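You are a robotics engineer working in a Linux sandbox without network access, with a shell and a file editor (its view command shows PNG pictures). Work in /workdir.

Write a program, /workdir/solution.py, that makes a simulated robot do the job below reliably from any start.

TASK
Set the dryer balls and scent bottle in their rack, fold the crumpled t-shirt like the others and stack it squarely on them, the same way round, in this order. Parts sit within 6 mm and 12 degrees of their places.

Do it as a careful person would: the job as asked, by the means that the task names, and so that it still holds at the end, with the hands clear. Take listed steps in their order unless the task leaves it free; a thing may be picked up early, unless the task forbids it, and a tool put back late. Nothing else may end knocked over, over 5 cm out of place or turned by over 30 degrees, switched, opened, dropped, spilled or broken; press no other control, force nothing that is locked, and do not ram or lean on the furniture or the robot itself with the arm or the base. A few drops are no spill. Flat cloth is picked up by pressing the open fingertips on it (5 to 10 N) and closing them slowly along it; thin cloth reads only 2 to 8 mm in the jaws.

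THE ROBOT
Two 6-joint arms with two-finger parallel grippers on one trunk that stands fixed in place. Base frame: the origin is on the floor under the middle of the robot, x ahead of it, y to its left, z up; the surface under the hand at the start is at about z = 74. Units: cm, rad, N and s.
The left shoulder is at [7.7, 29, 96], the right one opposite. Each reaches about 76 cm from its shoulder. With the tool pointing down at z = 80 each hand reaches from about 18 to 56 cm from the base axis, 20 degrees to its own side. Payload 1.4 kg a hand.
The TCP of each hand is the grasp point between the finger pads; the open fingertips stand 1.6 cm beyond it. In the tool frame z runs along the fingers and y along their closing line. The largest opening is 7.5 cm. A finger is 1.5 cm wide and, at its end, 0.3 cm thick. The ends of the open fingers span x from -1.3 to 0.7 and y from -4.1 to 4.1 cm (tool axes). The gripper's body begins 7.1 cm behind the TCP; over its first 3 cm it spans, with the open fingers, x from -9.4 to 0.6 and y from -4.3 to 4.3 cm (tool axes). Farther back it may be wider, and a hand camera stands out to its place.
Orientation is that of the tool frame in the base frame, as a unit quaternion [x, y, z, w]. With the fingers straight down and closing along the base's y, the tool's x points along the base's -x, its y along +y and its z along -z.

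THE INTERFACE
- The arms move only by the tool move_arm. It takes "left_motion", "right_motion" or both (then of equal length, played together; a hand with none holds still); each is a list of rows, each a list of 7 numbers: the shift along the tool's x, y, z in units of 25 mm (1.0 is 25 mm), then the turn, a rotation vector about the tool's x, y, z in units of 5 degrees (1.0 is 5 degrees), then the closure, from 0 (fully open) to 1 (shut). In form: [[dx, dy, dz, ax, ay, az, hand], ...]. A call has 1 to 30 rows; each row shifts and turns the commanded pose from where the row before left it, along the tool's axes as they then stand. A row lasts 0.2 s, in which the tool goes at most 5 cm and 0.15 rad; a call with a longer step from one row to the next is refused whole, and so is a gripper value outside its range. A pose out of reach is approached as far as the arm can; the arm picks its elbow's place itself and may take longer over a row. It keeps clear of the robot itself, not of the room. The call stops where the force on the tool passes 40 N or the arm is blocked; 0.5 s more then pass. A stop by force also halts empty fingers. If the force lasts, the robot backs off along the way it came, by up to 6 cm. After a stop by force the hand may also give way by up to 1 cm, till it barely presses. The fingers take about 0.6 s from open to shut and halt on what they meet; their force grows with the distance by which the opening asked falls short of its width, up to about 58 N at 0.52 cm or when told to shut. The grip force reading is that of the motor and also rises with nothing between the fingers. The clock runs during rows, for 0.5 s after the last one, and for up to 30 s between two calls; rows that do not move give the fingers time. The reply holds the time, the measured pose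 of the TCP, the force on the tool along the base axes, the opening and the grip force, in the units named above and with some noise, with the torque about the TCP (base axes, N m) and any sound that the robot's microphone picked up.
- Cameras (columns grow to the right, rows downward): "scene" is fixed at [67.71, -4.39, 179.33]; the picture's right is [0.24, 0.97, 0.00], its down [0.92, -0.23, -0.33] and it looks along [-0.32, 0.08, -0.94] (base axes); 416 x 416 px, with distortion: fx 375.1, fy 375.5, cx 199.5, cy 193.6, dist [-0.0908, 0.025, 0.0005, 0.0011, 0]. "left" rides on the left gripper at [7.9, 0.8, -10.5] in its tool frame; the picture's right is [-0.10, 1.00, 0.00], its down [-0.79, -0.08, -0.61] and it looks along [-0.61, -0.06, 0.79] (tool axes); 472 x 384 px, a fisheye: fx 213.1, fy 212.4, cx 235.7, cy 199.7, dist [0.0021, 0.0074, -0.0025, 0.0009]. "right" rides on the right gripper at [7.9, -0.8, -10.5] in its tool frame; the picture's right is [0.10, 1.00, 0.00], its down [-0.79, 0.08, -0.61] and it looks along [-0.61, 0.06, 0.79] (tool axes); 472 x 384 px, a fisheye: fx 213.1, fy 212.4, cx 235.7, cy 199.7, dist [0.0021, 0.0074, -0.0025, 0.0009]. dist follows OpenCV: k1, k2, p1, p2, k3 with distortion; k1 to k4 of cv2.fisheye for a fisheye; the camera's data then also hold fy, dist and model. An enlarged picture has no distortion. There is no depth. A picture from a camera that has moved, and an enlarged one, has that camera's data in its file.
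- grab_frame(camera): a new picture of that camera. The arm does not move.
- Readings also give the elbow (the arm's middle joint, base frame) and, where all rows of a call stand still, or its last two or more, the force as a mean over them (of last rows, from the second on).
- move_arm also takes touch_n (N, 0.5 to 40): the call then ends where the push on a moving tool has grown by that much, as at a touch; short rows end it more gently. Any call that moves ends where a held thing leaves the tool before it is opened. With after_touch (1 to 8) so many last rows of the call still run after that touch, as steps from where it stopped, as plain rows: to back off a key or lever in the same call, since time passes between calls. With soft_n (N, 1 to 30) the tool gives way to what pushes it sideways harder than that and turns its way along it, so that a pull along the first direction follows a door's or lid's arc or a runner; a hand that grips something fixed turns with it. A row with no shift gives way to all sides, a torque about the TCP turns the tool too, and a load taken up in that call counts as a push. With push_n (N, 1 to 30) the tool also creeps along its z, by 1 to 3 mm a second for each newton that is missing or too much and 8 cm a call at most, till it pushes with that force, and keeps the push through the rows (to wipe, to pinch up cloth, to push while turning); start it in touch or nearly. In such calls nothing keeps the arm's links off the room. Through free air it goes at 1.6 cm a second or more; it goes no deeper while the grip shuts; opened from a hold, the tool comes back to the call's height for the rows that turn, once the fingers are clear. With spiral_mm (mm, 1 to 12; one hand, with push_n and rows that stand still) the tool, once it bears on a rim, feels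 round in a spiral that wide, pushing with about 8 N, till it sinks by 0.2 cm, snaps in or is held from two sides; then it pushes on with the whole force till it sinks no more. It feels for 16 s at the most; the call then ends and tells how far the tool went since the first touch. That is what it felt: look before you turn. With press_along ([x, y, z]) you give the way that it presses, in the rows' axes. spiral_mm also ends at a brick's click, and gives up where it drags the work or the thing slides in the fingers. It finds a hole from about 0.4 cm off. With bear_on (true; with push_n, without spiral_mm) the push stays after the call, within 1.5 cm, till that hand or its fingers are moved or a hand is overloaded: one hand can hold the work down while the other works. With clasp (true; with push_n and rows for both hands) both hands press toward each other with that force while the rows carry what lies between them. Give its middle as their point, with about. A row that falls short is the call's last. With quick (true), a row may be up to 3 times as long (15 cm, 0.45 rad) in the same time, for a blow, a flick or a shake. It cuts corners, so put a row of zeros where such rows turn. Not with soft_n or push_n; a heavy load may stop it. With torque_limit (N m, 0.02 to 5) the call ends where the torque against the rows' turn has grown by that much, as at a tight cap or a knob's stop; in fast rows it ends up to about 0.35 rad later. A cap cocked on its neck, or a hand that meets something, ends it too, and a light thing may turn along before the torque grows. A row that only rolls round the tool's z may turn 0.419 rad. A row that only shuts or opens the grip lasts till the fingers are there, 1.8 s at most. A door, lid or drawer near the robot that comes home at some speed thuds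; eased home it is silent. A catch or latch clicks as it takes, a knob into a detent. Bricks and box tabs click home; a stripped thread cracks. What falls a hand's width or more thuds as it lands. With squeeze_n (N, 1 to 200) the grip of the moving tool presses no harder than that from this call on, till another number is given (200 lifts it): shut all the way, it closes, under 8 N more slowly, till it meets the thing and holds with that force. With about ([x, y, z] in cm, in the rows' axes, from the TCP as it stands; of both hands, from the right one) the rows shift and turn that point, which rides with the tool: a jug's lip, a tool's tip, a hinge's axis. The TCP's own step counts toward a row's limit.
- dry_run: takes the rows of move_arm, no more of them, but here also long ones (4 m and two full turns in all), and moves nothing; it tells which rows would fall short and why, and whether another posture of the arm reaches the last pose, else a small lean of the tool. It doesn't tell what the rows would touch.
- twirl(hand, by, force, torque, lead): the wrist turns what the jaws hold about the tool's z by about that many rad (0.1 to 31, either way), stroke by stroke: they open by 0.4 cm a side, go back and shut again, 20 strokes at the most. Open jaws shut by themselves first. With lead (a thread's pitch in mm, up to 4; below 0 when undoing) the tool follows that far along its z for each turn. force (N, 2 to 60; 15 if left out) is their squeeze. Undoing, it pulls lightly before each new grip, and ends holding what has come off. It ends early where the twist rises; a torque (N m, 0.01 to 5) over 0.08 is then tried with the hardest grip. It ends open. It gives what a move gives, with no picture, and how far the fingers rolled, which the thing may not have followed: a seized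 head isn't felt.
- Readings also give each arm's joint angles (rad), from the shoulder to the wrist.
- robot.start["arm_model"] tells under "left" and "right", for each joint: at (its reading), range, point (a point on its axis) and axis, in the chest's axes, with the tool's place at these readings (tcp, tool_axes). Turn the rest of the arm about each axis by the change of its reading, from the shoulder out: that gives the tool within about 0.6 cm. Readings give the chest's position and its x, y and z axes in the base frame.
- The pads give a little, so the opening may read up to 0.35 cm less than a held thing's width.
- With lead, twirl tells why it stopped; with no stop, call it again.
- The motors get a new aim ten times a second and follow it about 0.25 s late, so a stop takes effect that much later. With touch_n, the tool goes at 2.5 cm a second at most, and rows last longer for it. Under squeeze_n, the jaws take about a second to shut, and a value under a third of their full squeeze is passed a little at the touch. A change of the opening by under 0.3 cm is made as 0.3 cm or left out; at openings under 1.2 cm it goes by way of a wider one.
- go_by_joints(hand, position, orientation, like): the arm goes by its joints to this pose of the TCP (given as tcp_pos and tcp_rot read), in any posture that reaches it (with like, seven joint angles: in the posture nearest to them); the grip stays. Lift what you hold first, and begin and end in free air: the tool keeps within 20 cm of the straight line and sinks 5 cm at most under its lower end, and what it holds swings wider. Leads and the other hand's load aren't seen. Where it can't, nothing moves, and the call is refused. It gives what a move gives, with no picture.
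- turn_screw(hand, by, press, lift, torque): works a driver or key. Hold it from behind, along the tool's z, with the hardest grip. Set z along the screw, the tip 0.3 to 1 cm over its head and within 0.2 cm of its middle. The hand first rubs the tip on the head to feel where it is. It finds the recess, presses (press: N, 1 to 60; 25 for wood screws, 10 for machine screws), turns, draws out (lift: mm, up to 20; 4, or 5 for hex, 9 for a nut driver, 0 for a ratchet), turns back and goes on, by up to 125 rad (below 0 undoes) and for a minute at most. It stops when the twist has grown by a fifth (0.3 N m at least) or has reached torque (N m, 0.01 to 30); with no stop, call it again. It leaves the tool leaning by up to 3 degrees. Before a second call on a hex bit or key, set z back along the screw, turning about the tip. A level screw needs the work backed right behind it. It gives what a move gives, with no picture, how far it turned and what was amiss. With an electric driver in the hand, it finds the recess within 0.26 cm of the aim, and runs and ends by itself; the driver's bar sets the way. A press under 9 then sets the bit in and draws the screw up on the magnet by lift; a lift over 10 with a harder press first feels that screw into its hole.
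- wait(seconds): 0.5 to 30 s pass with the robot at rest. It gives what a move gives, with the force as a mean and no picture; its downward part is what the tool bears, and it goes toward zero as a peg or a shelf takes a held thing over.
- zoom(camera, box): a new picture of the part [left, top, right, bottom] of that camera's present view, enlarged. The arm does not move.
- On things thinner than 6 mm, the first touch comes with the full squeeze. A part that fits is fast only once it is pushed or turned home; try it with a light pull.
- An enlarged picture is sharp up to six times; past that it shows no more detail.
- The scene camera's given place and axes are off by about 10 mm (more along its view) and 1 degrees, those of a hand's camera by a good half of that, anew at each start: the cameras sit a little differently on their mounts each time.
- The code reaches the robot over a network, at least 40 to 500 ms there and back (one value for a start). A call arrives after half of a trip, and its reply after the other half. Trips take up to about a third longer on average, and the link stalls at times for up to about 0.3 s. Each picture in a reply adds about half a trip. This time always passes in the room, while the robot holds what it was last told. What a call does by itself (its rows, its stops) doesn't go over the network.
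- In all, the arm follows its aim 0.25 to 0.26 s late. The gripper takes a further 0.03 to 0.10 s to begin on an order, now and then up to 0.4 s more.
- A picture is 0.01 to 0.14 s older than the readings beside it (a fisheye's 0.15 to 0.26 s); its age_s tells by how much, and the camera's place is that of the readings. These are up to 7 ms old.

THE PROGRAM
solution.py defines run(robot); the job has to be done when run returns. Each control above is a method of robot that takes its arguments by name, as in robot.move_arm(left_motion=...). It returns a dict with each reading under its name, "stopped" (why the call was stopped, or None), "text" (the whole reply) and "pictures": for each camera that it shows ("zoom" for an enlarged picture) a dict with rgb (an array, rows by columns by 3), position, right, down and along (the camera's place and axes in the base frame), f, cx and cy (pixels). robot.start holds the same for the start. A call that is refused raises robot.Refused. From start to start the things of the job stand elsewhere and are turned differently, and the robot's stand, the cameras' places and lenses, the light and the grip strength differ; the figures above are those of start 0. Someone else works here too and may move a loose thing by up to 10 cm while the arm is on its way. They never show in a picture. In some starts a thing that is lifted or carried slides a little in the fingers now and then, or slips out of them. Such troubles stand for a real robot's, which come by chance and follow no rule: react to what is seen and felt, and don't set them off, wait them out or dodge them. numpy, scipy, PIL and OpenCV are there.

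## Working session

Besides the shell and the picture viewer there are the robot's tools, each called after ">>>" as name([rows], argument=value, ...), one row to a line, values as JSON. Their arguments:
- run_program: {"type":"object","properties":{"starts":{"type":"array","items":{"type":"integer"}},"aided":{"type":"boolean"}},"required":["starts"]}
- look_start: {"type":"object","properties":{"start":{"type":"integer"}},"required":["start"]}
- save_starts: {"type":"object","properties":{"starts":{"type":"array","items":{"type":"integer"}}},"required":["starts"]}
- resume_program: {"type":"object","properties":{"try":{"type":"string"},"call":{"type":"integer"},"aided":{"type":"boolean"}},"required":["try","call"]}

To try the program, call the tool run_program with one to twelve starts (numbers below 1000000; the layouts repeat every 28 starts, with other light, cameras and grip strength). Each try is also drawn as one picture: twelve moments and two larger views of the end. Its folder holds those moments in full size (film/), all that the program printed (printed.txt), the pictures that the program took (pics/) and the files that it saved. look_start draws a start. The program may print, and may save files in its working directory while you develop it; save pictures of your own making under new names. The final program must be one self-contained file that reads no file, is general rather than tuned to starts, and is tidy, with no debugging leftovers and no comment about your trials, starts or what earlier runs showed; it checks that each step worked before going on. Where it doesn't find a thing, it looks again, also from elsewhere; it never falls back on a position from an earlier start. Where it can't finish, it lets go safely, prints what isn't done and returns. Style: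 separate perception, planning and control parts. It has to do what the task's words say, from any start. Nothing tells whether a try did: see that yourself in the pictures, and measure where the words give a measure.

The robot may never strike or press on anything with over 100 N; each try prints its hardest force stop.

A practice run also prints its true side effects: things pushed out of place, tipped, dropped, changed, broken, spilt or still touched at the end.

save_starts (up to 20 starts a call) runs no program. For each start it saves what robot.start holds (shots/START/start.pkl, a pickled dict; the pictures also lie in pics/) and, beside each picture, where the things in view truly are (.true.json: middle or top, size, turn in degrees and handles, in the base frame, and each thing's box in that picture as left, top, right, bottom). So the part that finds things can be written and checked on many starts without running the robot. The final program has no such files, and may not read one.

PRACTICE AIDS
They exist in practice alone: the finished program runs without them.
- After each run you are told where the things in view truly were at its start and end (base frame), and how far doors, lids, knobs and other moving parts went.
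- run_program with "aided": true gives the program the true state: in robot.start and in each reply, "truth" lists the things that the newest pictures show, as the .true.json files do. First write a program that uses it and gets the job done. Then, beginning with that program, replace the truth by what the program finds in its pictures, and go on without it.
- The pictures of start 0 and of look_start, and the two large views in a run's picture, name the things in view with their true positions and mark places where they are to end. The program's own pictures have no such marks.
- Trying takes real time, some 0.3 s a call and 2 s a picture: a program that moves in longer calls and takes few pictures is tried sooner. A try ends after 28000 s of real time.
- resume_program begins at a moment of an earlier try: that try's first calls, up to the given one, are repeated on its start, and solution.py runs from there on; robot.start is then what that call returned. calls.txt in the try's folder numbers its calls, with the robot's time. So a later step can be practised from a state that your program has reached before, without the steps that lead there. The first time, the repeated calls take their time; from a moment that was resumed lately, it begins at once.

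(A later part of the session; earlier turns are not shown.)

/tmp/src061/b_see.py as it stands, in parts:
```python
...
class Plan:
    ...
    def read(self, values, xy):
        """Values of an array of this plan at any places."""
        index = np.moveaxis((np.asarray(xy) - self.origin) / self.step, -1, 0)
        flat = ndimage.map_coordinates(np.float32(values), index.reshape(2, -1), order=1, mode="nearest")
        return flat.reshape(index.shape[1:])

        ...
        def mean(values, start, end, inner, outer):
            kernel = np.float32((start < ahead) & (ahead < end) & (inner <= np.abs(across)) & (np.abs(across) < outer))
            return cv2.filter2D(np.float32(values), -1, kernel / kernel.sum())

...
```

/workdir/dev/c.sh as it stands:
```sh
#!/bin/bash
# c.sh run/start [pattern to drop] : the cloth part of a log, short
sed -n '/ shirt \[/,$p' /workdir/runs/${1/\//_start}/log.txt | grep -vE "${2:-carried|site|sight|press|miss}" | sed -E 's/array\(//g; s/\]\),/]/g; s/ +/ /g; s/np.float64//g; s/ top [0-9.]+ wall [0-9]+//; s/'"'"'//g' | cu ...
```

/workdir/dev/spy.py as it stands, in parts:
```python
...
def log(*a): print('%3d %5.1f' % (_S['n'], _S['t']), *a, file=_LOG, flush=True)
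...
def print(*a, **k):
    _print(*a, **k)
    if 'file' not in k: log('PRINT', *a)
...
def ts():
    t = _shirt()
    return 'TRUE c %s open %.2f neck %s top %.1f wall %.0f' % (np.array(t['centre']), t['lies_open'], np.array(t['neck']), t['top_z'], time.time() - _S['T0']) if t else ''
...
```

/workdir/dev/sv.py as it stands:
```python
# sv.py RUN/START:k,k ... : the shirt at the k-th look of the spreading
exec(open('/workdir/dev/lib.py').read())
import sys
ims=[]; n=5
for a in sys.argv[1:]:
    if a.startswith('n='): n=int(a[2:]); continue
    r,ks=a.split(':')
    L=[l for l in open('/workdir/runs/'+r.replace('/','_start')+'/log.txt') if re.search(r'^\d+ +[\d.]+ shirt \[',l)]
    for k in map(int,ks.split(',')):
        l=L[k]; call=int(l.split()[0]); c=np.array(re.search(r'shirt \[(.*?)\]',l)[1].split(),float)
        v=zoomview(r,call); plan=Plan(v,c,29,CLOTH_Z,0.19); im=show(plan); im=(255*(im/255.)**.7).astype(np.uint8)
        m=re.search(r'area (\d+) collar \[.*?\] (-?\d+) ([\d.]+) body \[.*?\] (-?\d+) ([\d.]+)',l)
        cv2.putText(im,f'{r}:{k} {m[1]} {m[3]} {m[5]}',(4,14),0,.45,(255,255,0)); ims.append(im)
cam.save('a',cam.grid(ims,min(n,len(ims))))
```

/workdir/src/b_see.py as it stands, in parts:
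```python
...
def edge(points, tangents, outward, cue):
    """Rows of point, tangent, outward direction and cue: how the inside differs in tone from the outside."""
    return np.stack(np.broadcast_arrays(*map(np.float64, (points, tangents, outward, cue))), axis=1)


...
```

View /workdir/view/a.png

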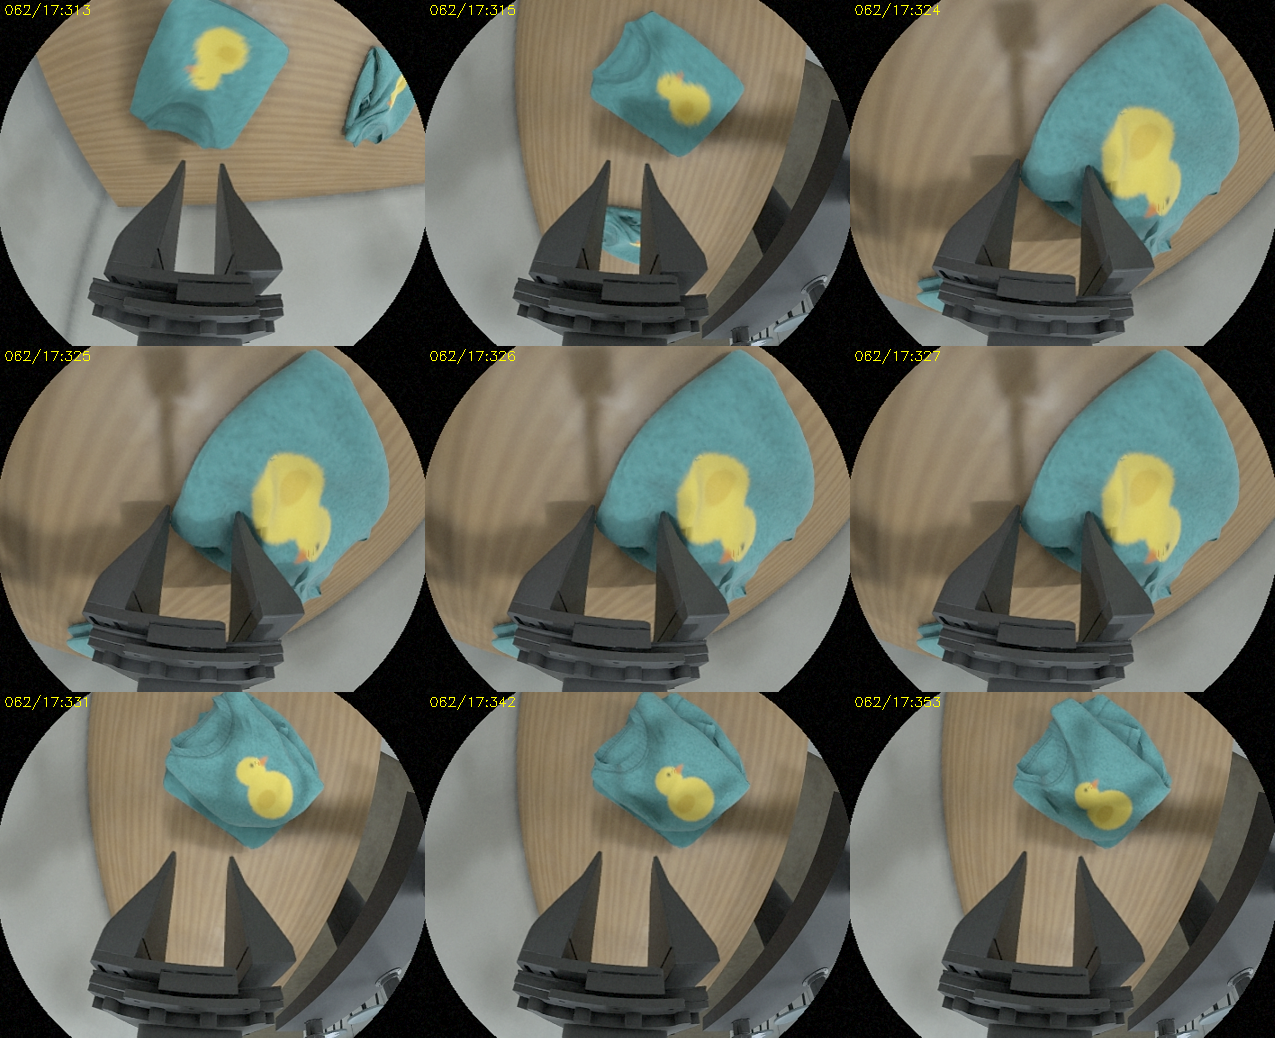

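```bash
cd /workdir && cat > dev/t60.py <<'EOF'
import sys,re,glob,numpy as np
rows=[]
for run in sys.argv[1:]:
  for d in sorted(glob.glob(f'/workdir/runs/{run}_start*')):
    L=open(d+'/log.txt').read().splitlines()
    for i,l in enumerate(L):
        if ' package [' not in l: continue
        nxt=[j for j in range(i+1,len(L)) if ' over [' in L[j] or ' shirt [' in L[j] or ' package [' in L[j]]
        if not nxt or ' over [' not in L[nxt[0]]: continue
        o=L[nxt[0]]; seg='\n'.join(L[i:nxt[0]+1])
        f=lambda pat,s=seg: np.array(re.findall(r'-?\d+\.?\d*',re.findall(pat,s)[-1]),float)
        try:
            size=f(r'size \[(.*?)\]'); ph=f(r'package \[.*?\] (\S+)')[0]; po=f(r'package \[(.*?)\]'); pile=f(r' pile \[(.*?\] \S+)'); ts=f(r'TRUE-seen \[(.*?\] \S+)')
            c=f(r'ON PILE centre \[(.*?)\]'); n=f(r'neck \[(.*?)\]',o); co=f(r'corners \[(.*?)\]'); ov=f(r'overhangs \[(.*?)\]'); dr=f(r'direction (\d+)')[0]; sh=f(r'shut \[(.*?)\]'); car=f(r"carried .*?array\(\[(.*?)\]")
        except Exception as e: print(d,'?',e); continue
        ang=np.degrees(np.arctan2(n[1]-c[1],n[0]-c[0]))
        rows.append([*c,*n,ang,*ov,dr,(ph-pile[2]+180)%360-180])
        print(d[14:].replace('_start','/').ljust(7),'size',size,'dh %4.0f dir %d'%(rows[-1][-1],dr),'ts',ts,'c',c,'n',n,'ang %3.0f'%ang,'ov',ov,'sh',sh,'err',car)
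r=np.array(rows); print('mean',r.mean(0).round(2)); print('sd',r.std(0).round(2))
EOF
python dev/t60.py 059 060 061 062 | sed -E 's/ +/ /g' | cut -c1-200
```

```text
061/10 size [23. 19.] dh -22 dir 21 ts [ 0.4 -0.3 -1.7] c [-0.9 -0.4] n [11.4 -0.9] ang -2 ov [-0.4 0.5 1. -0. ] sh [0.67] err [ 0.1 0.1 -0.3]
061/12 size [22.4 20. ] dh -11 dir 20 ts [ 0.3 -0.2 0.8] c [-0.9 1.4] n [11.1 2. ] ang 3 ov [0.5 0.6 0.4 1.9] sh [0.51] err [-0.1 0.3 -0. ]
061/16 size [22.9 18. ] dh 0 dir 13 ts [ 0. -0.3 1.1] c [-1.5 1.2] n [10.6 0.1] ang -5 ov [ 0.5 -0.4 0.2 0.9] sh [0.56] err [0. 0. 0.1]
061/2 size [23.1 18.5] dh 35 dir 16 ts [ 0.4 -0.6 0.9] c [-2.5 0.4] n [9.1 0.5] ang 0 ov [ 1.9 0.3 -0.7 0.1] sh [0.68] err [0. 0.2 0. ]
061/21 size [23.2 18.8] dh -4 dir 20 ts [-0.2 0.2 1. ] c [-1. -1.1] n [10.6 -1.7] ang -3 ov [0.7 1.2 0.7 0.3] sh [0.71] err [ 0.1 0.1 -0.2]
061/5 size [22.9 19.7] dh 63 dir 18 ts [ 0.6 -0.2 1.4] c [-1.8 -1.6] n [10.2 -3.5] ang -9 ov [ 0.5 2.6 0.7 -0.4] sh [0.58] err [ 0.2 -0.1 0.4]
061/8 size [21.8 17.6] dh 0 dir 20 ts [-0.1 0.6 1. ] c [-0.7 -0.3] n [ 9.4 -1.3] ang -6 ov [ 0.3 -0.4 -0. -0.5] sh [0.73] err [ 0.2 -0. -0.3]
062/11 size [23.3 18.7] dh -4 dir 14 ts [-0. 0.4 2.9] c [-1.5 0.6] n [ 9.5 -0.4] ang -5 ov [1.5 0.5 0.1 0. ] sh [0.61] err [ 0. 0.1 -0.2]
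062/11 size [23. 18.1] dh 12 dir 15 ts [-0.2 0.1 2.4] c [-1.9 1. ] n [9.4 0.5] ang -3 ov [ 0.9 -0.3 -0.3 0.8] sh [0.54] err [ 0.3 0.1 -0.3]
062/12 size [22.8 17.7] dh -4 dir 14 ts [ 0.4 -0. 0.9] c [-1.5 -1.9] n [ 9.8 -4.5] ang -13 ov [ 1.5 2.2 0.5 -0.5] sh [0.89] err [0. 0.1 0.1]
062/12 size [22.3 17.5] dh -8 dir 17 ts [ 0.4 -0.2 1. ] c [-1. -0.2] n [ 9.5 -2.7] ang -13 ov [ 0.3 1.1 0.2 -0.6] sh [0.53] err [-0.2 -0. -0.1]
062/14 size [21.9 18.4] dh -7 dir 12 ts [-0.1 0.3 -0.4] c [-0.2 -1.4] n [ 9.9 -2.6] ang -7 ov [-0.7 1.3 1.1 -0.5] sh [0.73] err [0.2 0.1 0. ]
062/14 size [22.5 18.9] dh -3 dir 19 ts [ 0. -0.2 -0.7] c [-1.1 -0.5] n [11.9 -0.1] ang 2 ov [ 0.8 1.2 1.2 -0.5] sh [0.62] err [-0.5 -0.1 -0. ]
062/17 size [22.1 17.1] dh 26 dir 12 ts [ 0.7 -0.7 -0.3] c [-0.7 -2.6] n [ 9.5 -3.3] ang -4 ov [ 0.2 2.6 0.4 -0.5] sh [0.71] err [-0. -0. 0.]
062/19 size [21.2 16.7] dh -10 dir 21 ts [ 0.5 -0.7 -0. ] c [-0.7 -0.3] n [ 9.8 -0.1] ang 1 ov [-0.3 -0.1 0.3 -0.6] sh [0.59] err [-0. -0. -0.3]
062/23 size [22.1 18.3] dh 5 dir 15 ts [-0.6 0.2 4.2] c [-0.8 0.7] n [9.7 0.3] ang -2 ov [0.4 0.4 1. 0.9] sh [0.59] err [ 0.2 0. -0.4]
062/25 size [22.5 18. ] dh -8 dir 17 ts [ 0.5 -0.3 -1.7] c [-1.3 -0.9] n [ 9.7 -1.9] ang -5 ov [ 0.3 1.5 0.2 -0.6] sh [0.62] err [-0. -0. -0.2]
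062/25 size [22.6 19.9] dh -4 dir 25 ts [ 0.5 -0.4 -1.6] c [-1. -0.5] n [10.9 -0.7] ang -1 ov [0.3 1.7 1. 0.6] sh [0.55] err [ 0.3 0.3 -0.3]
062/26 size [24. 18.5] dh -3 dir 23 ts [-0.2 0.9 -1.9] c [-1. -1.9] n [11.4 -2.3] ang -2 ov [ 0.5 2. 0.9 -0.6] sh [0.81] err [ 0.1 0.1 -0.1]
062/27 size [23.1 18.2] dh -18 dir 23 ts [ 0.4 -0.5 -1.1] c [-1.1 -0.9] n [10.7 -2.5] ang -8 ov [0.2 1.2 0.9 0. ] sh [0.7] err [ 0. 0.2 -0.1]
062/27 size [22.2 18.9] dh 3 dir 22 ts [ 0.4 -0.3 -0.9] c [-1.1 -1.1] n [10.4 -4. ] ang -14 ov [ 0.4 2.1 1. -0. ] sh [0.77] err [-0. 0.1 -0. ]
062/4 size [23. 16.7] dh -11 dir 14 ts [ 0.1 -0.2 -0. ] c [-0. -1.6] n [10.5 -3. ] ang -8 ov [-0.2 2.1 1.2 -0.6] sh [0.68] err [ 0.4 -0. -0.9]
062/6 size [23. 18.3] dh 10 dir 20 ts [ 0.5 -0.7 2.4] c [-1.1 -0.4] n [10.4 -1.6] ang -6 ov [ 1. 1.1 0.8 -0.1] sh [0.56] err [ 0.4 -0.1 0.9]
mean [-1.1 -0.53 10.23 -1.47 -4.75 0.48 1.09 0.56 -0.02 17.87 1.64]
sd [ 0.52 1.04 0.74 1.63 4.56 0.6 0.91 0.49 0.64 3.72 18.07]
```

```bash
cd /workdir && cat > dev/t61.py <<'EOF'
import sys,re,glob,numpy as np
rows=[]
for run in sys.argv[1:]:
  for d in sorted(glob.glob(f'/workdir/runs/{run}_start*')):
    L=open(d+'/log.txt').read().splitlines()
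    for i,l in enumerate(L):
        if ' package [' not in l: continue
        nxt=[j for j in range(i+1,len(L)) if ' over [' in L[j] or ' shirt [' in L[j] or ' package [' in L[j]]
        if not nxt or ' over [' not in L[nxt[0]]: continue
        o=L[nxt[0]]; seg='\n'.join(L[i:nxt[0]+1])
        f=lambda pat,s=seg: np.array(re.findall(r'-?\d+\.?\d*',re.findall(pat,s)[-1]),float)
        try:
            size=f(r'size \[(.*?)\]'); ph=f(r'package \[.*?\] (\S+)')[0]; pile=f(r' pile \[(.*?\] \S+)'); ts=f(r'TRUE-seen \[(.*?\] \S+)'); g=f(r'grip \[(.*?)\]')
            c=f(r'ON PILE centre \[(.*?)\]'); n=f(r'neck \[(.*?)\]',o); co=f(r'corners \[(.*?)\]'); dr=f(r'direction (\d+)')[0]; sh=f(r'shut \[(.*?)\]')[0]; m=f(r'miss right \[(.*?)\]')
        except Exception as e: continue
        R=lambda a: np.array([[np.cos(np.radians(a)),np.sin(np.radians(a))],[-np.sin(np.radians(a)),np.cos(np.radians(a))]])
        ang=np.degrees(np.arctan2(n[1]-c[1],n[0]-c[0]))
        rows.append([*c,n[1],ang,sh,*(R(ph)@m[:2]),*(R(pile[2])@ts[:2]),ts[2],dr,*g,*size,int(run)])
r=np.array(rows); names='cx cy ny ang shut mx my tsx tsy tsa dir gx gy sx sy run'.split()
print(len(r),dict(zip(names,r.mean(0).round(2)))); print(dict(zip(names,r.std(0).round(2))))
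C=np.corrcoef(r.T)
for k in range(4): print(names[k],' '.join('%s %.2f'%(names[j],C[k,j]) for j in range(len(names)) if j!=k))
for k in range(4):
    for cols in ([4],[4,6],[4,6,8],[4,5,6,7,8,9,10]):
        A=np.column_stack([np.ones(len(r))]+[r[:,j]-r[:,j].mean() for j in cols]); x=np.linalg.lstsq(A,r[:,k],rcond=None)[0]
        print(names[k],[names[j] for j in cols],x.round(2),'res %.2f'%(r[:,k]-A@x).std())
for run in sorted(set(r[:,-1])): print(run,(r[:,-1]==run).sum(),r[r[:,-1]==run,:5].mean(0).round(2))
EOF
python dev/t61.py 054 055 056 057 058 059 060 061 062 | sed 's/np.float64//g'
```

```text
23 {'cx': (-1.1), 'cy': (-0.53), 'ny': (-1.47), 'ang': (-4.75), 'shut': (0.65), 'mx': (-0.37), 'my': (0.07), 'tsx': (0.2), 'tsy': (-0.12), 'tsa': (0.42), 'dir': (17.87), 'gx': (-9.11), 'gy': (-6.79), 'sx': (22.65), 'sy': (18.33), 'run': (61.7)}
{'cx': (0.52), 'cy': (1.04), 'ny': (1.63), 'ang': (4.56), 'shut': (0.1), 'mx': (0.22), 'my': (0.24), 'tsx': (0.34), 'tsy': (0.41), 'tsa': (1.57), 'dir': (3.72), 'gx': (0.43), 'gy': (0.77), 'sx': (0.59), 'sy': (0.87), 'run': (0.46)}
cx cy -0.34 ny -0.22 ang -0.04 shut 0.13 mx 0.08 my -0.60 tsx -0.25 tsy 0.04 tsa -0.26 dir 0.04 gx 0.63 gy 0.47 sx -0.41 sy -0.31 run 0.29
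cy cx -0.34 ny 0.86 ang 0.40 shut -0.67 mx 0.18 my 0.51 tsx -0.38 tsy -0.13 tsa 0.50 dir -0.02 gx -0.41 gy -0.14 sx -0.05 sy 0.25 run -0.30
ny cx -0.22 cy 0.86 ang 0.81 shut -0.63 mx 0.24 my 0.22 tsx -0.36 tsy -0.09 tsa 0.30 dir 0.07 gx -0.16 gy -0.19 sx -0.05 sy 0.27 run -0.32
ang cx -0.04 cy 0.40 ny 0.81 shut -0.36 mx 0.23 my -0.17 tsx -0.20 tsy -0.04 tsa -0.04 dir 0.19 gx 0.16 gy -0.22 sx -0.01 sy 0.24 run -0.24
cx ['shut'] [-1.1   0.72] res 0.52
cx ['shut', 'my'] [-1.1   0.16 -1.3 ] res 0.42
cx ['shut', 'my', 'tsy'] [-1.1   0.04 -1.31  0.07] res 0.42
cx ['shut', 'mx', 'my', 'tsx', 'tsy', 'tsa', 'dir'] [-1.1  -0.13 -0.32 -1.2  -0.68 -0.26 -0.08 -0.02] res 0.38
cy ['shut'] [-0.53 -7.34] res 0.77
cy ['shut', 'my'] [-0.53 -6.56  1.79] res 0.65
cy ['shut', 'my', 'tsy'] [-0.53 -6.95  1.75  0.24] res 0.64
cy ['shut', 'mx', 'my', 'tsx', 'tsy', 'tsa', 'dir'] [-0.53 -5.95 -0.6   1.71 -1.49 -0.63  0.02  0.01] res 0.49
ny ['shut'] [ -1.47 -10.8 ] res 1.27
ny ['shut', 'my'] [ -1.47 -10.48   0.75] res 1.25
ny ['shut', 'my', 'tsy'] [ -1.47 -11.45   0.66   0.6 ] res 1.23
ny ['shut', 'mx', 'my', 'tsx', 'tsy', 'tsa', 'dir'] [ -1.47 -10.56  -0.51   0.95  -2.1   -0.41  -0.09   0.03] res 1.10
ang ['shut'] [ -4.75 -17.2 ] res 4.25
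ang ['shut', 'my'] [ -4.75 -19.16  -4.52] res 4.12
ang ['shut', 'my', 'tsy'] [ -4.75 -21.63  -4.76   1.51] res 4.08
ang ['shut', 'mx', 'my', 'tsx', 'tsy', 'tsa', 'dir'] [ -4.75 -22.03   0.62  -2.97  -3.04   0.89  -0.55   0.13] res 3.90
61.0 7 [-1.33 -0.06 -0.69 -3.11  0.63]
62.0 16 [-1.   -0.74 -1.81 -5.47  0.66]
```

```bash
cd /workdir && dev/c.sh 062/14 | awk '$2>600 && $2<760' | cut -c1-170 | head -50; grep -n "cannot reach\|could not" runs/062_start17/log.txt | sed -n '1p;$p'; dev/c.sh 062/17 | awk '$2>760 && $2<900' | cut -c1-170 | head -40
```

```text
379 603.7 shut [0.61]
382 610.5 PRINT Folding the shirt anew: it did not lie square on the pile.
385 615.5 shirt [56.5 -0.2] area 379 collar [65.2 -7.9] 143 0.32 body [63. 8.5] 231 2.61 True TRUE c [55.1 1.5 75.5] open 0.25 neck [63.4 -3.9 76.1]
386 615.5 gap 10.7 margin 1.3
386 615.5 hold corners long
386 615.5 pinch {left: ([53.4, 11.8] 29, 0, 0.9), right: ([ 60.1, -11.9] 6, 24, 0.8)}
396 633.9 shut [0.4, 0.22]
405 653.0 shirt [74.4 1.2] area 338 collar [64.8 -0.8] 10 0.31 body [108.4 2.8] 185 2.85 True TRUE c [73. 2.9 75.9] open 0.24 neck [77.7 -2.6 74.2]
405 653.0 tug [-27.8 -4.8]
405 653.0 tug [-27.8 -4.8]
405 653.0 tug [-27.8 -4.8]
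405 653.0 tug [-27.8 -4.8]
405 653.0 tug [-27.8 -4.8]
405 653.0 tug [-27.8 -4.8]
405 653.0 tug [-27.8 -4.8]
405 653.0 PRINT Spreading the shirt: the hands cannot reach the shirt.
407 653.0 shirt [74.4 1.2] area 337 collar [64.8 -0.7] 10 0.31 body [108.5 2.7] 184 2.85 True TRUE c [73. 2.9 75.9] open 0.24 neck [77.7 -2.6 74.2]
407 653.0 tug [-29.5 1.7]
407 653.0 tug [-29.5 1.7]
407 653.0 tug [-29.5 1.7]
407 653.0 tug [-29.5 1.7]
407 653.0 tug [-29.5 1.7]
407 653.0 tug [-29.5 1.7]
407 653.0 tug [-29.5 1.7]
407 653.0 tug [-29.5 1.7]
407 653.0 PRINT Spreading the shirt: the hands cannot reach the shirt.
409 653.0 shirt [74.4 1.1] area 332 collar [64.8 -0.7] 10 0.31 body [82.7 3.9] 187 2.72 True TRUE c [73. 2.9 75.9] open 0.24 neck [77.7 -2.6 74.2]
409 653.0 tug [-30.6 -4.5]
409 653.0 tug [-30.6 -4.5]
409 653.0 tug [-30.6 -4.5]
409 653.0 tug [-30.6 -4.5]
409 653.0 tug [-30.6 -4.5]
409 653.0 tug [-30.6 -4.5]
409 653.0 tug [-30.6 -4.5]
409 653.0 tug [-30.6 -4.5]
409 653.0 PRINT Spreading the shirt: the hands cannot reach the shirt.
411 653.0 shirt [74.4 1.2] area 338 collar [64.8 -0.8] 10 0.28 body [83.2 1.1] 180 2.80 True TRUE c [73. 2.9 75.9] open 0.24 neck [77.7 -2.6 74.2]
411 653.0 tug [-32.6 -0.1]
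411 653.0 tug [-32.6 -0.1]
411 653.0 tug [-32.6 -0.1]
411 653.0 tug [-32.6 -0.1]
411 653.0 tug [-32.6 -0.1]
411 653.0 tug [-32.6 -0.1]
411 653.0 tug [-32.6 -0.1]
411 653.0 PRINT Spreading the shirt: the hands cannot reach the shirt.
413 653.0 shirt [74.4 1.2] area 338 collar [ 69.7 -10. ] 41 0.31 body [108.5 2.7] 185 2.85 True TRUE c [73. 2.9 75.9] open 0.24 neck [77.7 -2.6 74.2]
413 653.0 tug [-29.6 -6.3]
413 653.0 tug [-29.6 -6.3]
413 653.0 tug [-29.6 -6.3]
413 653.0 tug [-29.6 -6.3]
258:489 816.1 PRINT Spreading the shirt: the hands cannot reach the shirt.
663:689 816.1 PRINT Spreading the shirt: the hands cannot reach the shirt.
462 768.0 shirt [57.2 2.1] area 875 collar [45.5 7.6] 295 0.37 body [75.3 6.1] 191 1.88 False TRUE c [58.8 4.2 75.2] open 0.58 neck [69. 11.8 75.6]
462 768.0 tug [-5. -8.5]
462 768.0 tug [-5. -8.5]
462 768.0 tug [-5. -8.5]
462 768.0 pinch {left: ([49.7, 16.1] 255, 0, 0.9)}
469 782.9 shut [0.25]
475 792.9 shirt [55.6 1.3] area 825 collar [ 43.8 -12.3] 60 0.41 body [48.2 17.2] 295 2.22 False TRUE c [56.9 3.7 75.3] open 0.56 neck [65.2 12.3 75.4]
475 792.9 tug [ -2.3 -13.5]
475 792.9 tug [ -2.3 -13.5]
475 792.9 tug [ -2.3 -13.5]
475 792.9 pinch {left: ([44.6, 10.4] -66, 0, 1.0)}
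483 807.1 shut [0.19]
489 816.1 shirt [53.7 -2.7] area 756 collar [38. -2.6] 340 0.27 body [43. 7.8] 318 2.25 False TRUE c [54.2 -0.3 75.4] open 0.51 neck [58.1 10.8 75.4]
489 816.1 tug [11.9 3.9]
489 816.1 tug [11.9 3.9]
489 816.1 PRINT Spreading the shirt: the hands cannot reach the shirt.
491 816.1 shirt [53.7 -2.7] area 756 collar [38. -2.6] 340 0.27 body [43. 7.8] 318 2.25 False TRUE c [54.2 -0.3 75.4] open 0.51 neck [58.1 10.8 75.4]
491 816.1 tug [-5.6 6. ]
491 816.1 tug [-5.6 6. ]
491 816.1 PRINT Spreading the shirt: the hands cannot reach the shirt.
493 816.1 shirt [53.7 -2.7] area 756 collar [38. -2.6] 340 0.27 body [43.1 7.9] 318 2.26 False TRUE c [54.2 -0.3 75.4] open 0.51 neck [58.1 10.8 75.4]
493 816.1 tug [5.8 8.8]
493 816.1 tug [5.8 8.8]
493 816.1 PRINT Spreading the shirt: the hands cannot reach the shirt.
495 816.1 shirt [53.7 -2.7] area 756 collar [38. -2.6] 340 0.27 body [43.1 7.8] 318 2.26 False TRUE c [54.2 -0.3 75.4] open 0.51 neck [58.1 10.8 75.4]
495 816.1 tug [ -3.9 -10. ]
495 816.1 tug [ -3.9 -10. ]
495 816.1 PRINT Spreading the shirt: the hands cannot reach the shirt.
497 816.1 shirt [53.7 -2.7] area 756 collar [38. -2.6] 340 0.27 body [43. 7.8] 318 2.25 False TRUE c [54.2 -0.3 75.4] open 0.51 neck [58.1 10.8 75.4]
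497 816.1 tug [-9.8 4. ]
497 816.1 tug [-9.8 4. ]
497 816.1 PRINT Spreading the shirt: the hands cannot reach the shirt.
499 816.1 shirt [53.7 -2.7] area 756 collar [38. -2.6] 340 0.27 body [42.2 7.3] 321 2.29 False TRUE c [54.2 -0.3 75.4] open 0.51 neck [58.1 10.8 75.4]
499 816.1 tug [-8.6 10.7]
499 816.1 tug [-8.6 10.7]
499 816.1 PRINT Spreading the shirt: the hands cannot reach the shirt.
501 816.1 shirt [53.7 -2.7] area 756 collar [38. -2.6] 340 0.27 body [43. 7.8] 319 2.24 False TRUE c [54.2 -0.3 75.4] open 0.51 neck [58.1 10.8 75.4]
501 816.1 tug [5.6 7.3]
501 816.1 tug [5.6 7.3]
501 816.1 PRINT Spreading the shirt: the hands cannot reach the shirt.
```

```bash
cd /workdir && python dev/sv.py 062/14:3,4,5,12,13 062/17:3,4,5,6,7,8,9,10,11,12 n=5; grep -h "site" runs/062_start14/log.txt runs/062_start17/log.txt | head; grep -h "^[0-9]* *[0-9.]* *table\| pile \[" runs/062_start14/log.txt runs/062_start17/log.txt | cut -c1-200 | head
```

```text
175 265.2    site [32.  0.  0.] [-2.7]
175 265.2    site [67.  -1.5  0. ] [3.4]
175 265.2    site [73.  0.  0.] [-1.4]
153 238.1    site [26.  0. -5.] [-0.8]
153 238.1    site [67.  -1.5  0. ] [2.3]
153 238.1    site [70.   1.5  5. ] [0.1]
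174 265.2 pile [ 59.8 -43.3] -2.5 match 0.94 1.00 TRUE-seen [0.1 0.4] -0.5
339 530.9 pile [ 60.  -43.2] 357.4 match 0.89 1.00 TRUE-seen [-0.1  0.3] -0.4
825 1315.4 pile [ 59.9 -42.7] -2.3 match 0.90 1.00 TRUE-seen [ 0.  -0.2] -0.7
152 238.1 pile [ 45.9 -37.2] 329.3 match 0.84 1.00 TRUE-seen [ 0.8 -0.9] -0.3
313 497.5 pile [ 46.  -37.4] 329.3 match 0.86 1.00 TRUE-seen [ 0.7 -0.7] -0.3
```

View /workdir/view/a.png

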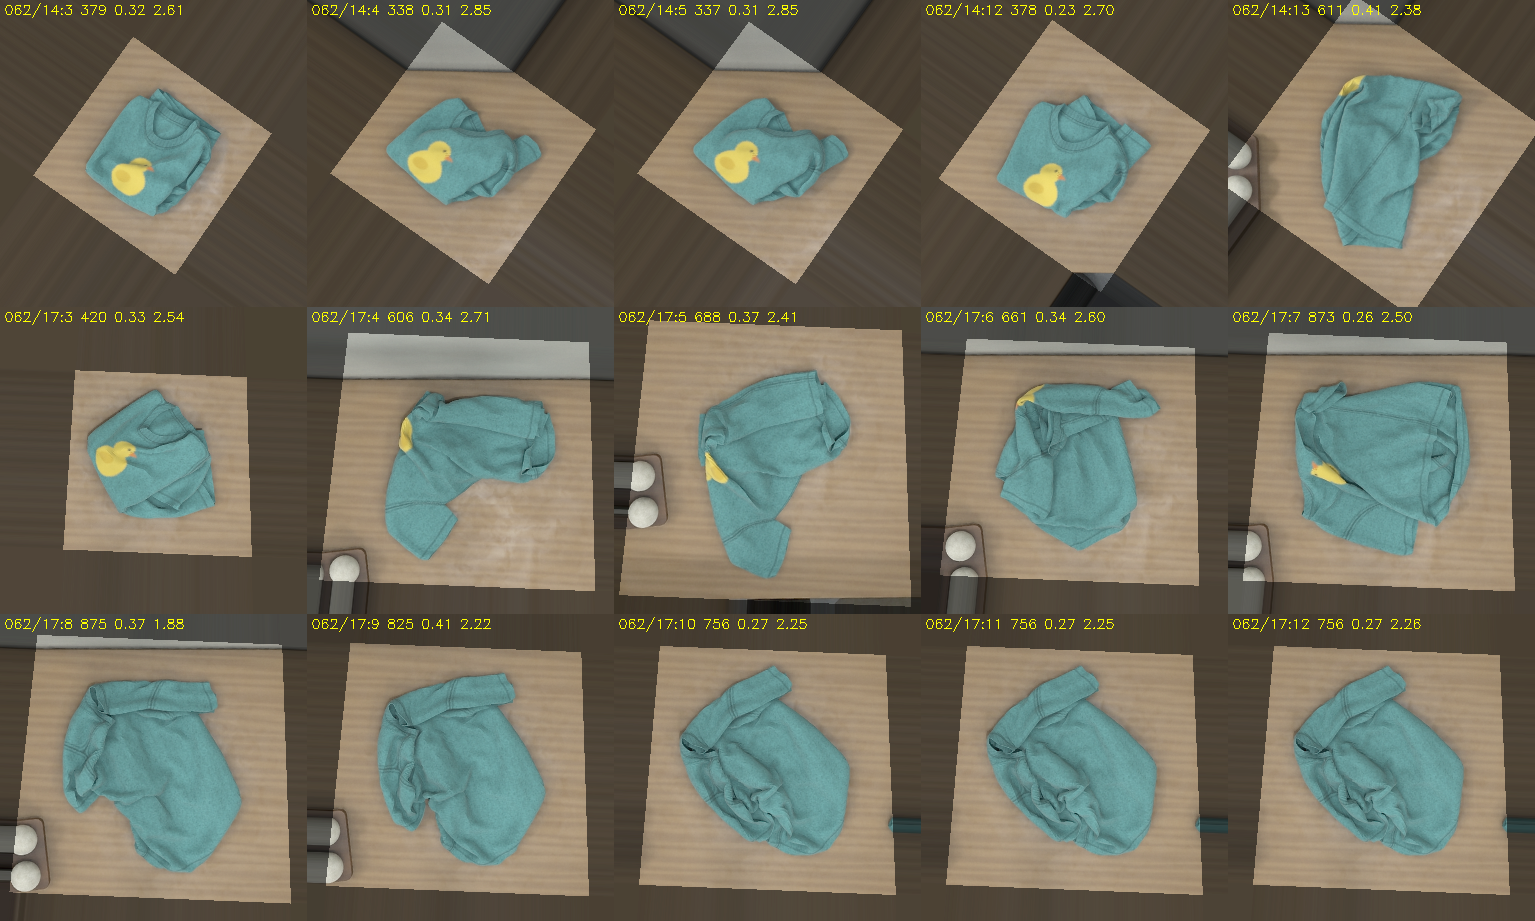

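```bash
cd /workdir && dev/c.sh 062/19 | awk '$2<420' | cut -c1-170 | grep -v "tug\|flat?" | head -40; python dev/sv.py 062/19:0,1,2,3,4,5,6,7,8,9,10,11,12,13,14,15,16,17,18,19,20 n=7
```

```text
147 196.7 shirt [ 44.7 -22.2] area 334 collar [ 37.2 -30. ] 41 0.27 body [ 49.5 -13.7] 238 2.57 False TRUE c [ 45.6 -22.1 76.2] open 0.22 neck [ 49.6 -18. 74.2]
148 196.7 gap 4.0 margin 1.3
148 196.7 hold heap short
148 196.7 pinch {left: ([ 39.1, -11.8] -4, 12, 0.7), right: ([ 35.2, -25.7] -69, 12, 0.9)}
160 217.2 shut [0.22, 0.21]
163 223.2 taut at 25.37132912843037
169 234.8 shirt [55. -7.] area 882 collar [47.2 9.7] 283 0.19 body [ 61.1 -26.8] 109 1.98 False TRUE c [55.2 -5.1 75.2] open 0.57 neck [45.9 7.5 74.7]
169 234.8 shoulder lay 10.0
170 234.8 gap 5.8 margin 1.3
170 234.8 pinch {left: ([61.3, 5.6] -4, 31, 0.4), right: ([37.6, -0.4] 59, 31, 0.6)}
179 251.5 shut [0.3, 0.23]
186 270.4 shirt [47.6 -6.7] area 1042 collar [36. 6.7] 295 0.36 body [ 29. -17.3] 31 1.52 False TRUE c [44.3 -7.8 75. ] open 0.67 neck [ 36.2 -11.9 74.2]
187 270.4 gap 7.5 margin 1.3
187 270.4 hold corners long
187 270.4 pinch {left: ([29.1, 1.6] 64, 0, 0.8), right: ([ 33.3, -22.7] -72, 0, 0.9)}
196 286.7 shut [0.36, 0.33]
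204 303.7 shirt [63.7 -7.9] area 822 collar [48.1 -8.9] -2 0.31 body [67. 11.8] 263 2.18 False TRUE c [65.2 -7.5 75.3] open 0.53 neck [ 65.3 -14.2 76.3]
204 303.7 pinch {left: ([50.9, 3.4] 243, 0, 0.9)}
212 319.1 shut [0.29]
218 329.5 shirt [44.9 -2.9] area 812 collar [53.3 7.4] 206 0.29 body [40.8 16. ] 285 2.07 False TRUE c [46.6 -2.4 75.2] open 0.52 neck [49.2 -8.9 76.2]
218 329.5 passage [3.4, 3.4, 4.6] enough 4.0
219 329.5 gap 3.5 margin 1.3
219 329.5 hold corners long
219 329.5 pinch {left: ([44. , 15.6] 218, -12, -1.0), right: ([28.4, 4.6] 292, -31, -0.4)}
228 347.2 shut [0.0, 0.23]
235 359.1 shut [0.0]
242 367.3 shut [0.0]
242 367.3 PRINT Spreading the shirt: the left hand holds no cloth.
248 376.9 shirt [45.2 -2.9] area 800 collar [51.5 11.3] 204 0.25 body [41.5 16.3] 283 2.14 False TRUE c [46.6 -2.4 75.2] open 0.51 neck [49.2 -8.8 76.2]
249 376.9 gap 7.9 margin 1.3
249 376.9 hold corners long
249 376.9 pinch {left: ([29. , 4.9] 53, 0, 0.9), right: ([ 35.6, -15.3] -32, 0, 1.0)}
259 394.4 shut [0.29, 0.23]
261 399.3 taut at 24.07902310697129
267 411.9 shirt [58.7 -8. ] area 923 collar [75.6 -7.2] 185 0.43 body [39.3 -8.9] 3 2.00 False TRUE c [58.3 -7.8 75.1] open 0.59 neck [ 41. -12.9 74.3]
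268 411.9 gap 3.7 margin 1.3
268 411.9 hold corners long
268 411.9 pinch {left: ([45.4, 5.8] 258, 0, 0.9), right: ([ 41. , -14.1] -73, -12, 0.9)}
```

View /workdir/view/a.png

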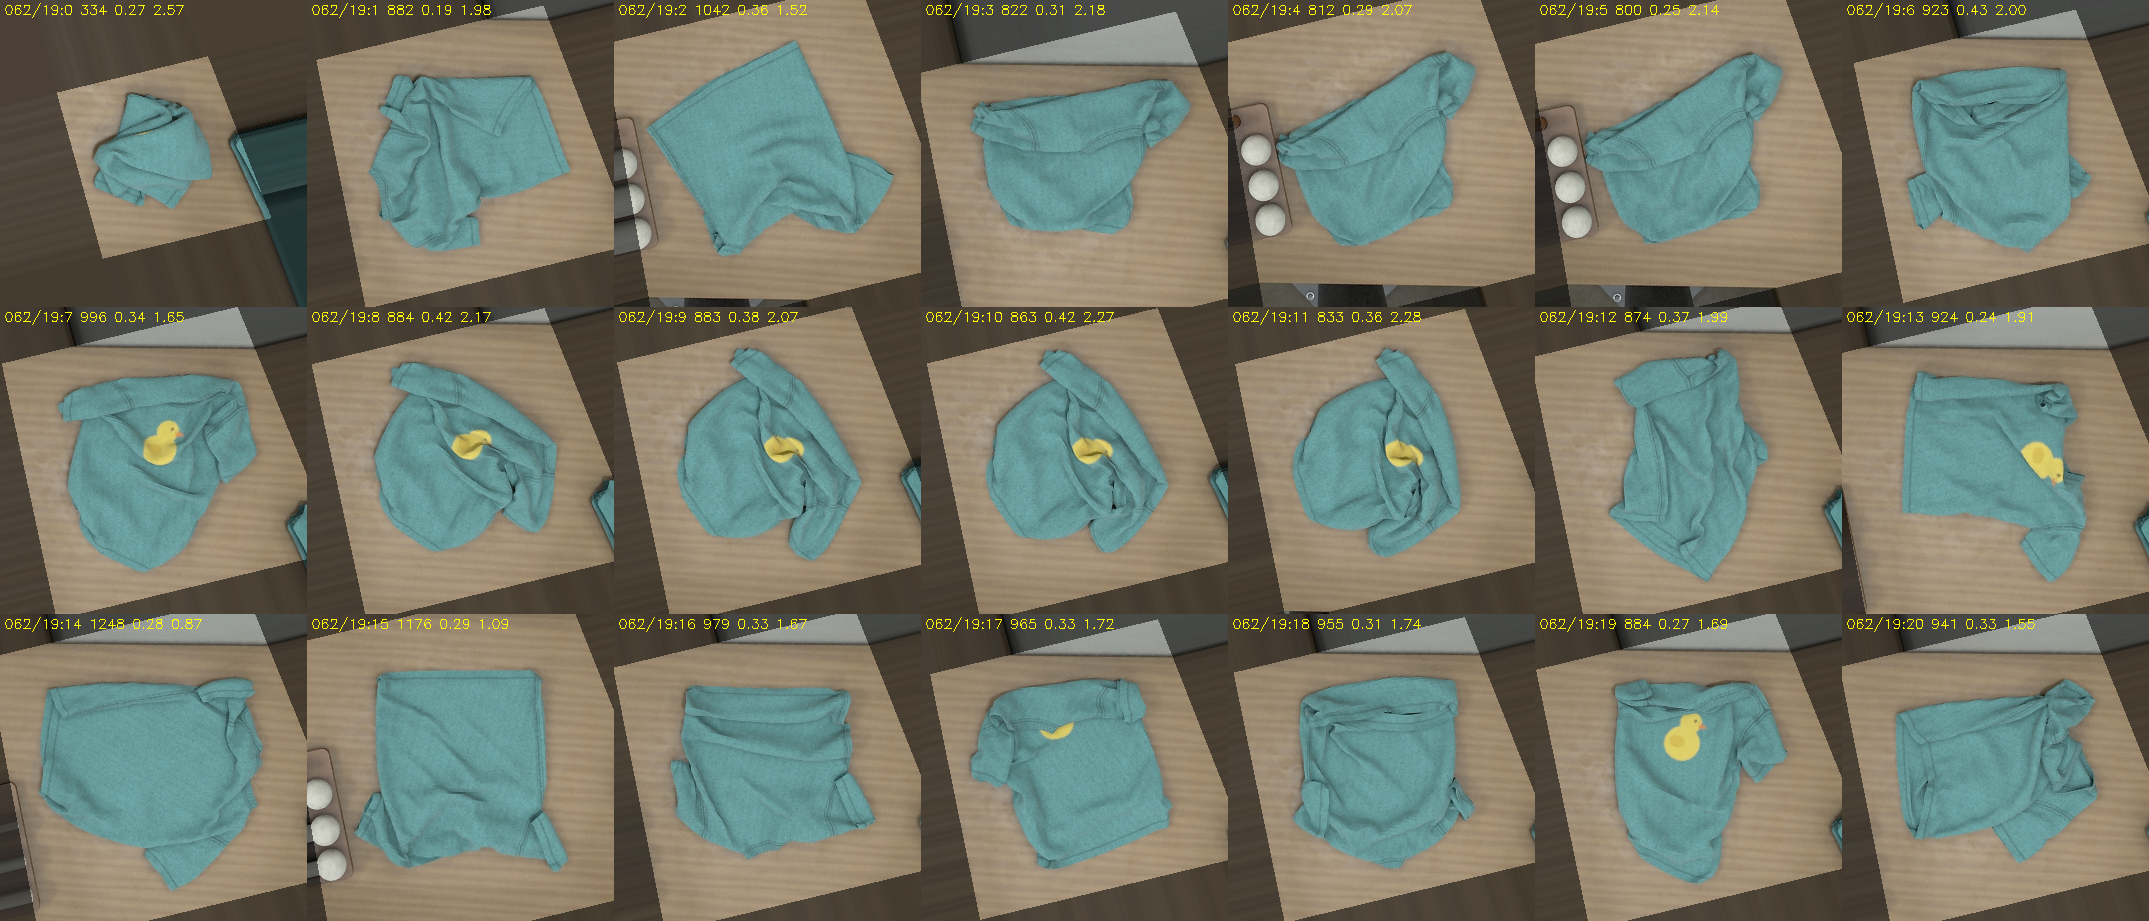

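```bash
cd /workdir && cat > dev/t62.py <<'EOF'
import sys,re,glob,numpy as np
out={'hem':[], 'sleeve':[]}
for run in sys.argv[1:]:
  for d in sorted(glob.glob(f'/workdir/runs/{run}_start*')):
    L=open(d+'/log.txt').read().splitlines(); seq=[]; s=''
    for l in L+[' strip [ ']:
        if ' crease ' in l:
            m=re.search(r'crease (\S+) held \[(.*?)\] \[(.*?)\] \[(.*?)\]',l); c=float(m[1]); h=np.array(m[2].split(),float); p=np.array(m[4].split(),float)
            seq.append((h[0],(p.mean()-c)*np.sign(c) if len(p) else np.nan,abs(c)))
        elif ' strip [' in l and seq:
            k='hem' if seq[0][0]>25 else 'sleeve'; out[k].append((seq[0][1],seq[-1][1],len(seq),seq[0][2])); s+=' %s(%.1f)'%(k[0],seq[0][2])+'>'.join('%.1f'%x[1] for x in seq); seq=[]
        if ' package [' in l: s+=' = '+re.search(r'size \[.*?\]',l)[0]+'\n      '
    print(d[14:].replace('_start','/'),s.rstrip())
for k,v in out.items():
    v=np.array(v); print(k,len(v),np.nanmean(v,0).round(2),np.nanstd(v,0).round(2),'overshoot>0.8:',(v[:,1]<-0.8).mean().round(2))
EOF
python dev/t62.py 061 062
```

```text
061/10  h(7.9)-0.3 h(7.4)0.3>-0.1 s(8.4)0.5>-0.1 s(8.6)-1.3 = size [23. 19.]
061/11  h(7.9)-0.3 h(8.6)nan>nan s(8.4)-1.1>-1.1>-1.0>-0.1 s(9.1)-0.2 = size [23.2 22.1]
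061/12  h(7.9)-0.3 h(8.4)nan>nan s(8.4)-2.5 s(9.1)0.3 = size [22.4 20. ]
061/13 
061/15  h(7.9)nan>nan h(8.6)0.1 s(8.4)nan>-2.4 s(9.1)-0.8 = size [24.1 17.9]
061/16  h(7.9)-0.1 h(8.4)1.9>-0.9 s(8.4)-1.1 s(9.1)-0.6 = size [22.9 18. ]
061/2  h(7.9)0.4>0.1 h(8.1)0.1 s(8.4)0.0 s(8.9)-1.3 = size [23.1 18.5]
061/21  h(7.9)-0.6 h(8.2)-0.5 s(8.4)-1.0 s(9.1)-2.8 = size [23.2 18.8]
061/25  h(7.9)nan>-1.0 h(8.2)0.4>0.1 s(8.4)-3.1 s(9.1)-1.6 = size [22.2 16.6]
       h(7.9)nan>nan h(8.6)1.9>-2.0>1.0>-0.3 s(8.4)nan>nan s(9.1)-1.5
061/27  h(7.9)0.3 h(7.8)nan>nan s(8.4)-0.3 s(9.1)-1.0 h(7.9)0.1 h(8.4)nan>nan
061/5  h(7.9)0.6>0.1 h(8.2)1.5>-1.1 s(8.4)-1.1>-0.9>-0.9 s(9.1)0.2 = size [22.9 19.7]
061/8  h(7.9)nan>nan h(8.6)nan>nan s(8.4)-1.3>-1.1 s(9.1)-2.3>nan>-2.6>nan = size [21.8 17.6]
062/1  h(7.9)0.5>-0.1 h(7.8)nan>nan s(8.4)-0.9>-0.9 s(9.1)-1.5 = size [21.7 16.5]
       h(7.9)-0.0 h(7.7)-1.1 s(8.4)-2.2 s(9.1)-0.9 = size [21.5 18.7]
062/11  h(7.9)0.1 h(8.4)nan>nan s(8.4)-2.5>-2.0>-1.4 s(9.1)-0.7 = size [23.3 18.7]
       h(7.9)1.1>0.0 h(7.7)nan>nan s(8.4)-1.9 s(9.1)-0.0 = size [23.  18.1]
062/12  h(7.9)-0.2 h(8.4)nan>nan s(8.4)-0.8 s(9.1)nan>nan = size [22.8 17.7]
       h(7.9)0.0 h(7.8)nan>nan s(8.4)-1.5>-1.4>-0.8>-0.7 s(9.1)nan>-0.5 = size [22.3 17.5]
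062/14  h(7.9)0.4>0.1 h(8.0)nan>0.7>-0.5 s(8.4)0.3 s(8.6)-2.5>-1.9>nan>nan = size [21.9 18.4]
       h(7.9)nan>nan h(8.6)nan>1.1>-0.8>-0.1 s(8.4)-1.0>-0.7 s(9.1)-0.9 = size [22.5 18.9]
062/17  h(7.9)nan>nan h(8.6)nan>nan s(8.4)-0.6>-0.6 s(9.1)-2.3 = size [22.1 17.1]
       h(7.9)0.1 h(8.2)nan>nan s(8.4)-1.8 s(9.1)-0.1
062/19  h(7.9)-0.3 h(8.6)0.5>-0.3 s(8.4)-3.1 s(9.1)-0.5 = size [21.2 16.7]
062/23  h(7.9)nan>nan h(8.6)0.3>-0.4 s(8.4)-1.6 s(9.1)-2.1>-1.1 = size [22.1 18.3]
       h(7.9)nan>nan h(8.6)0.8>-0.1 s(8.4)-0.2 s(9.1)0.5>-0.3 = size [21.6 19. ]
062/25  h(7.9)-0.5 h(8.0)-0.4 s(8.4)-1.8 s(9.1)-0.4 = size [22.5 18. ]
       h(7.9)nan>nan h(8.6)0.0 s(8.4)-1.2 s(9.1)0.3 = size [22.6 19.9]
062/26  h(7.9)0.6>-0.2 h(8.4)nan>nan s(8.4)-1.4 s(9.1)-0.8 = size [24.  18.5]
       h(7.9)-0.1 h(8.5)nan>nan s(8.4)0.3>0.2 s(8.5)-1.8 = size [22.1 20.1]
062/27  h(7.9)-1.5 h(8.6)nan>nan s(8.4)-1.1>-1.0 s(9.1)-0.9 = size [23.1 18.2]
       h(7.9)1.3>-0.4 h(8.3)nan>nan s(8.4)-0.3 s(9.1)-1.7 = size [22.2 18.9]
062/4  h(7.9)0.5>0.2 h(7.8)-0.6 s(8.4)-2.7 s(9.1)-2.2 = size [22.1 17.6]
       h(7.9)-0.1 h(8.4)nan>nan s(8.4)-3.1 s(9.1)-1.1 = size [23.  16.7]
062/6  h(7.9)-0.4 h(8.6)nan>nan s(8.4)-1.3>-1.2 s(9.1)0.3 = size [23.  18.3]
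       h(7.9)0.2 h(8.0)-2.6 s(8.4)-0.2>-0.2>-0.1
hem 72 [ 0.09 -0.31  1.69  8.08] [0.8  0.51 0.64 0.3 ] overshoot>0.8: 0.08
sleeve 69 [-1.13 -1.05  1.46  8.72] [0.95 0.89 0.83 0.34] overshoot>0.8: 0.55
```

```bash
cd /workdir && python dev/pk.py 062/1 062/4 062/23:1 062/26:1 062/17 062/19
```

```text
(no output)
```

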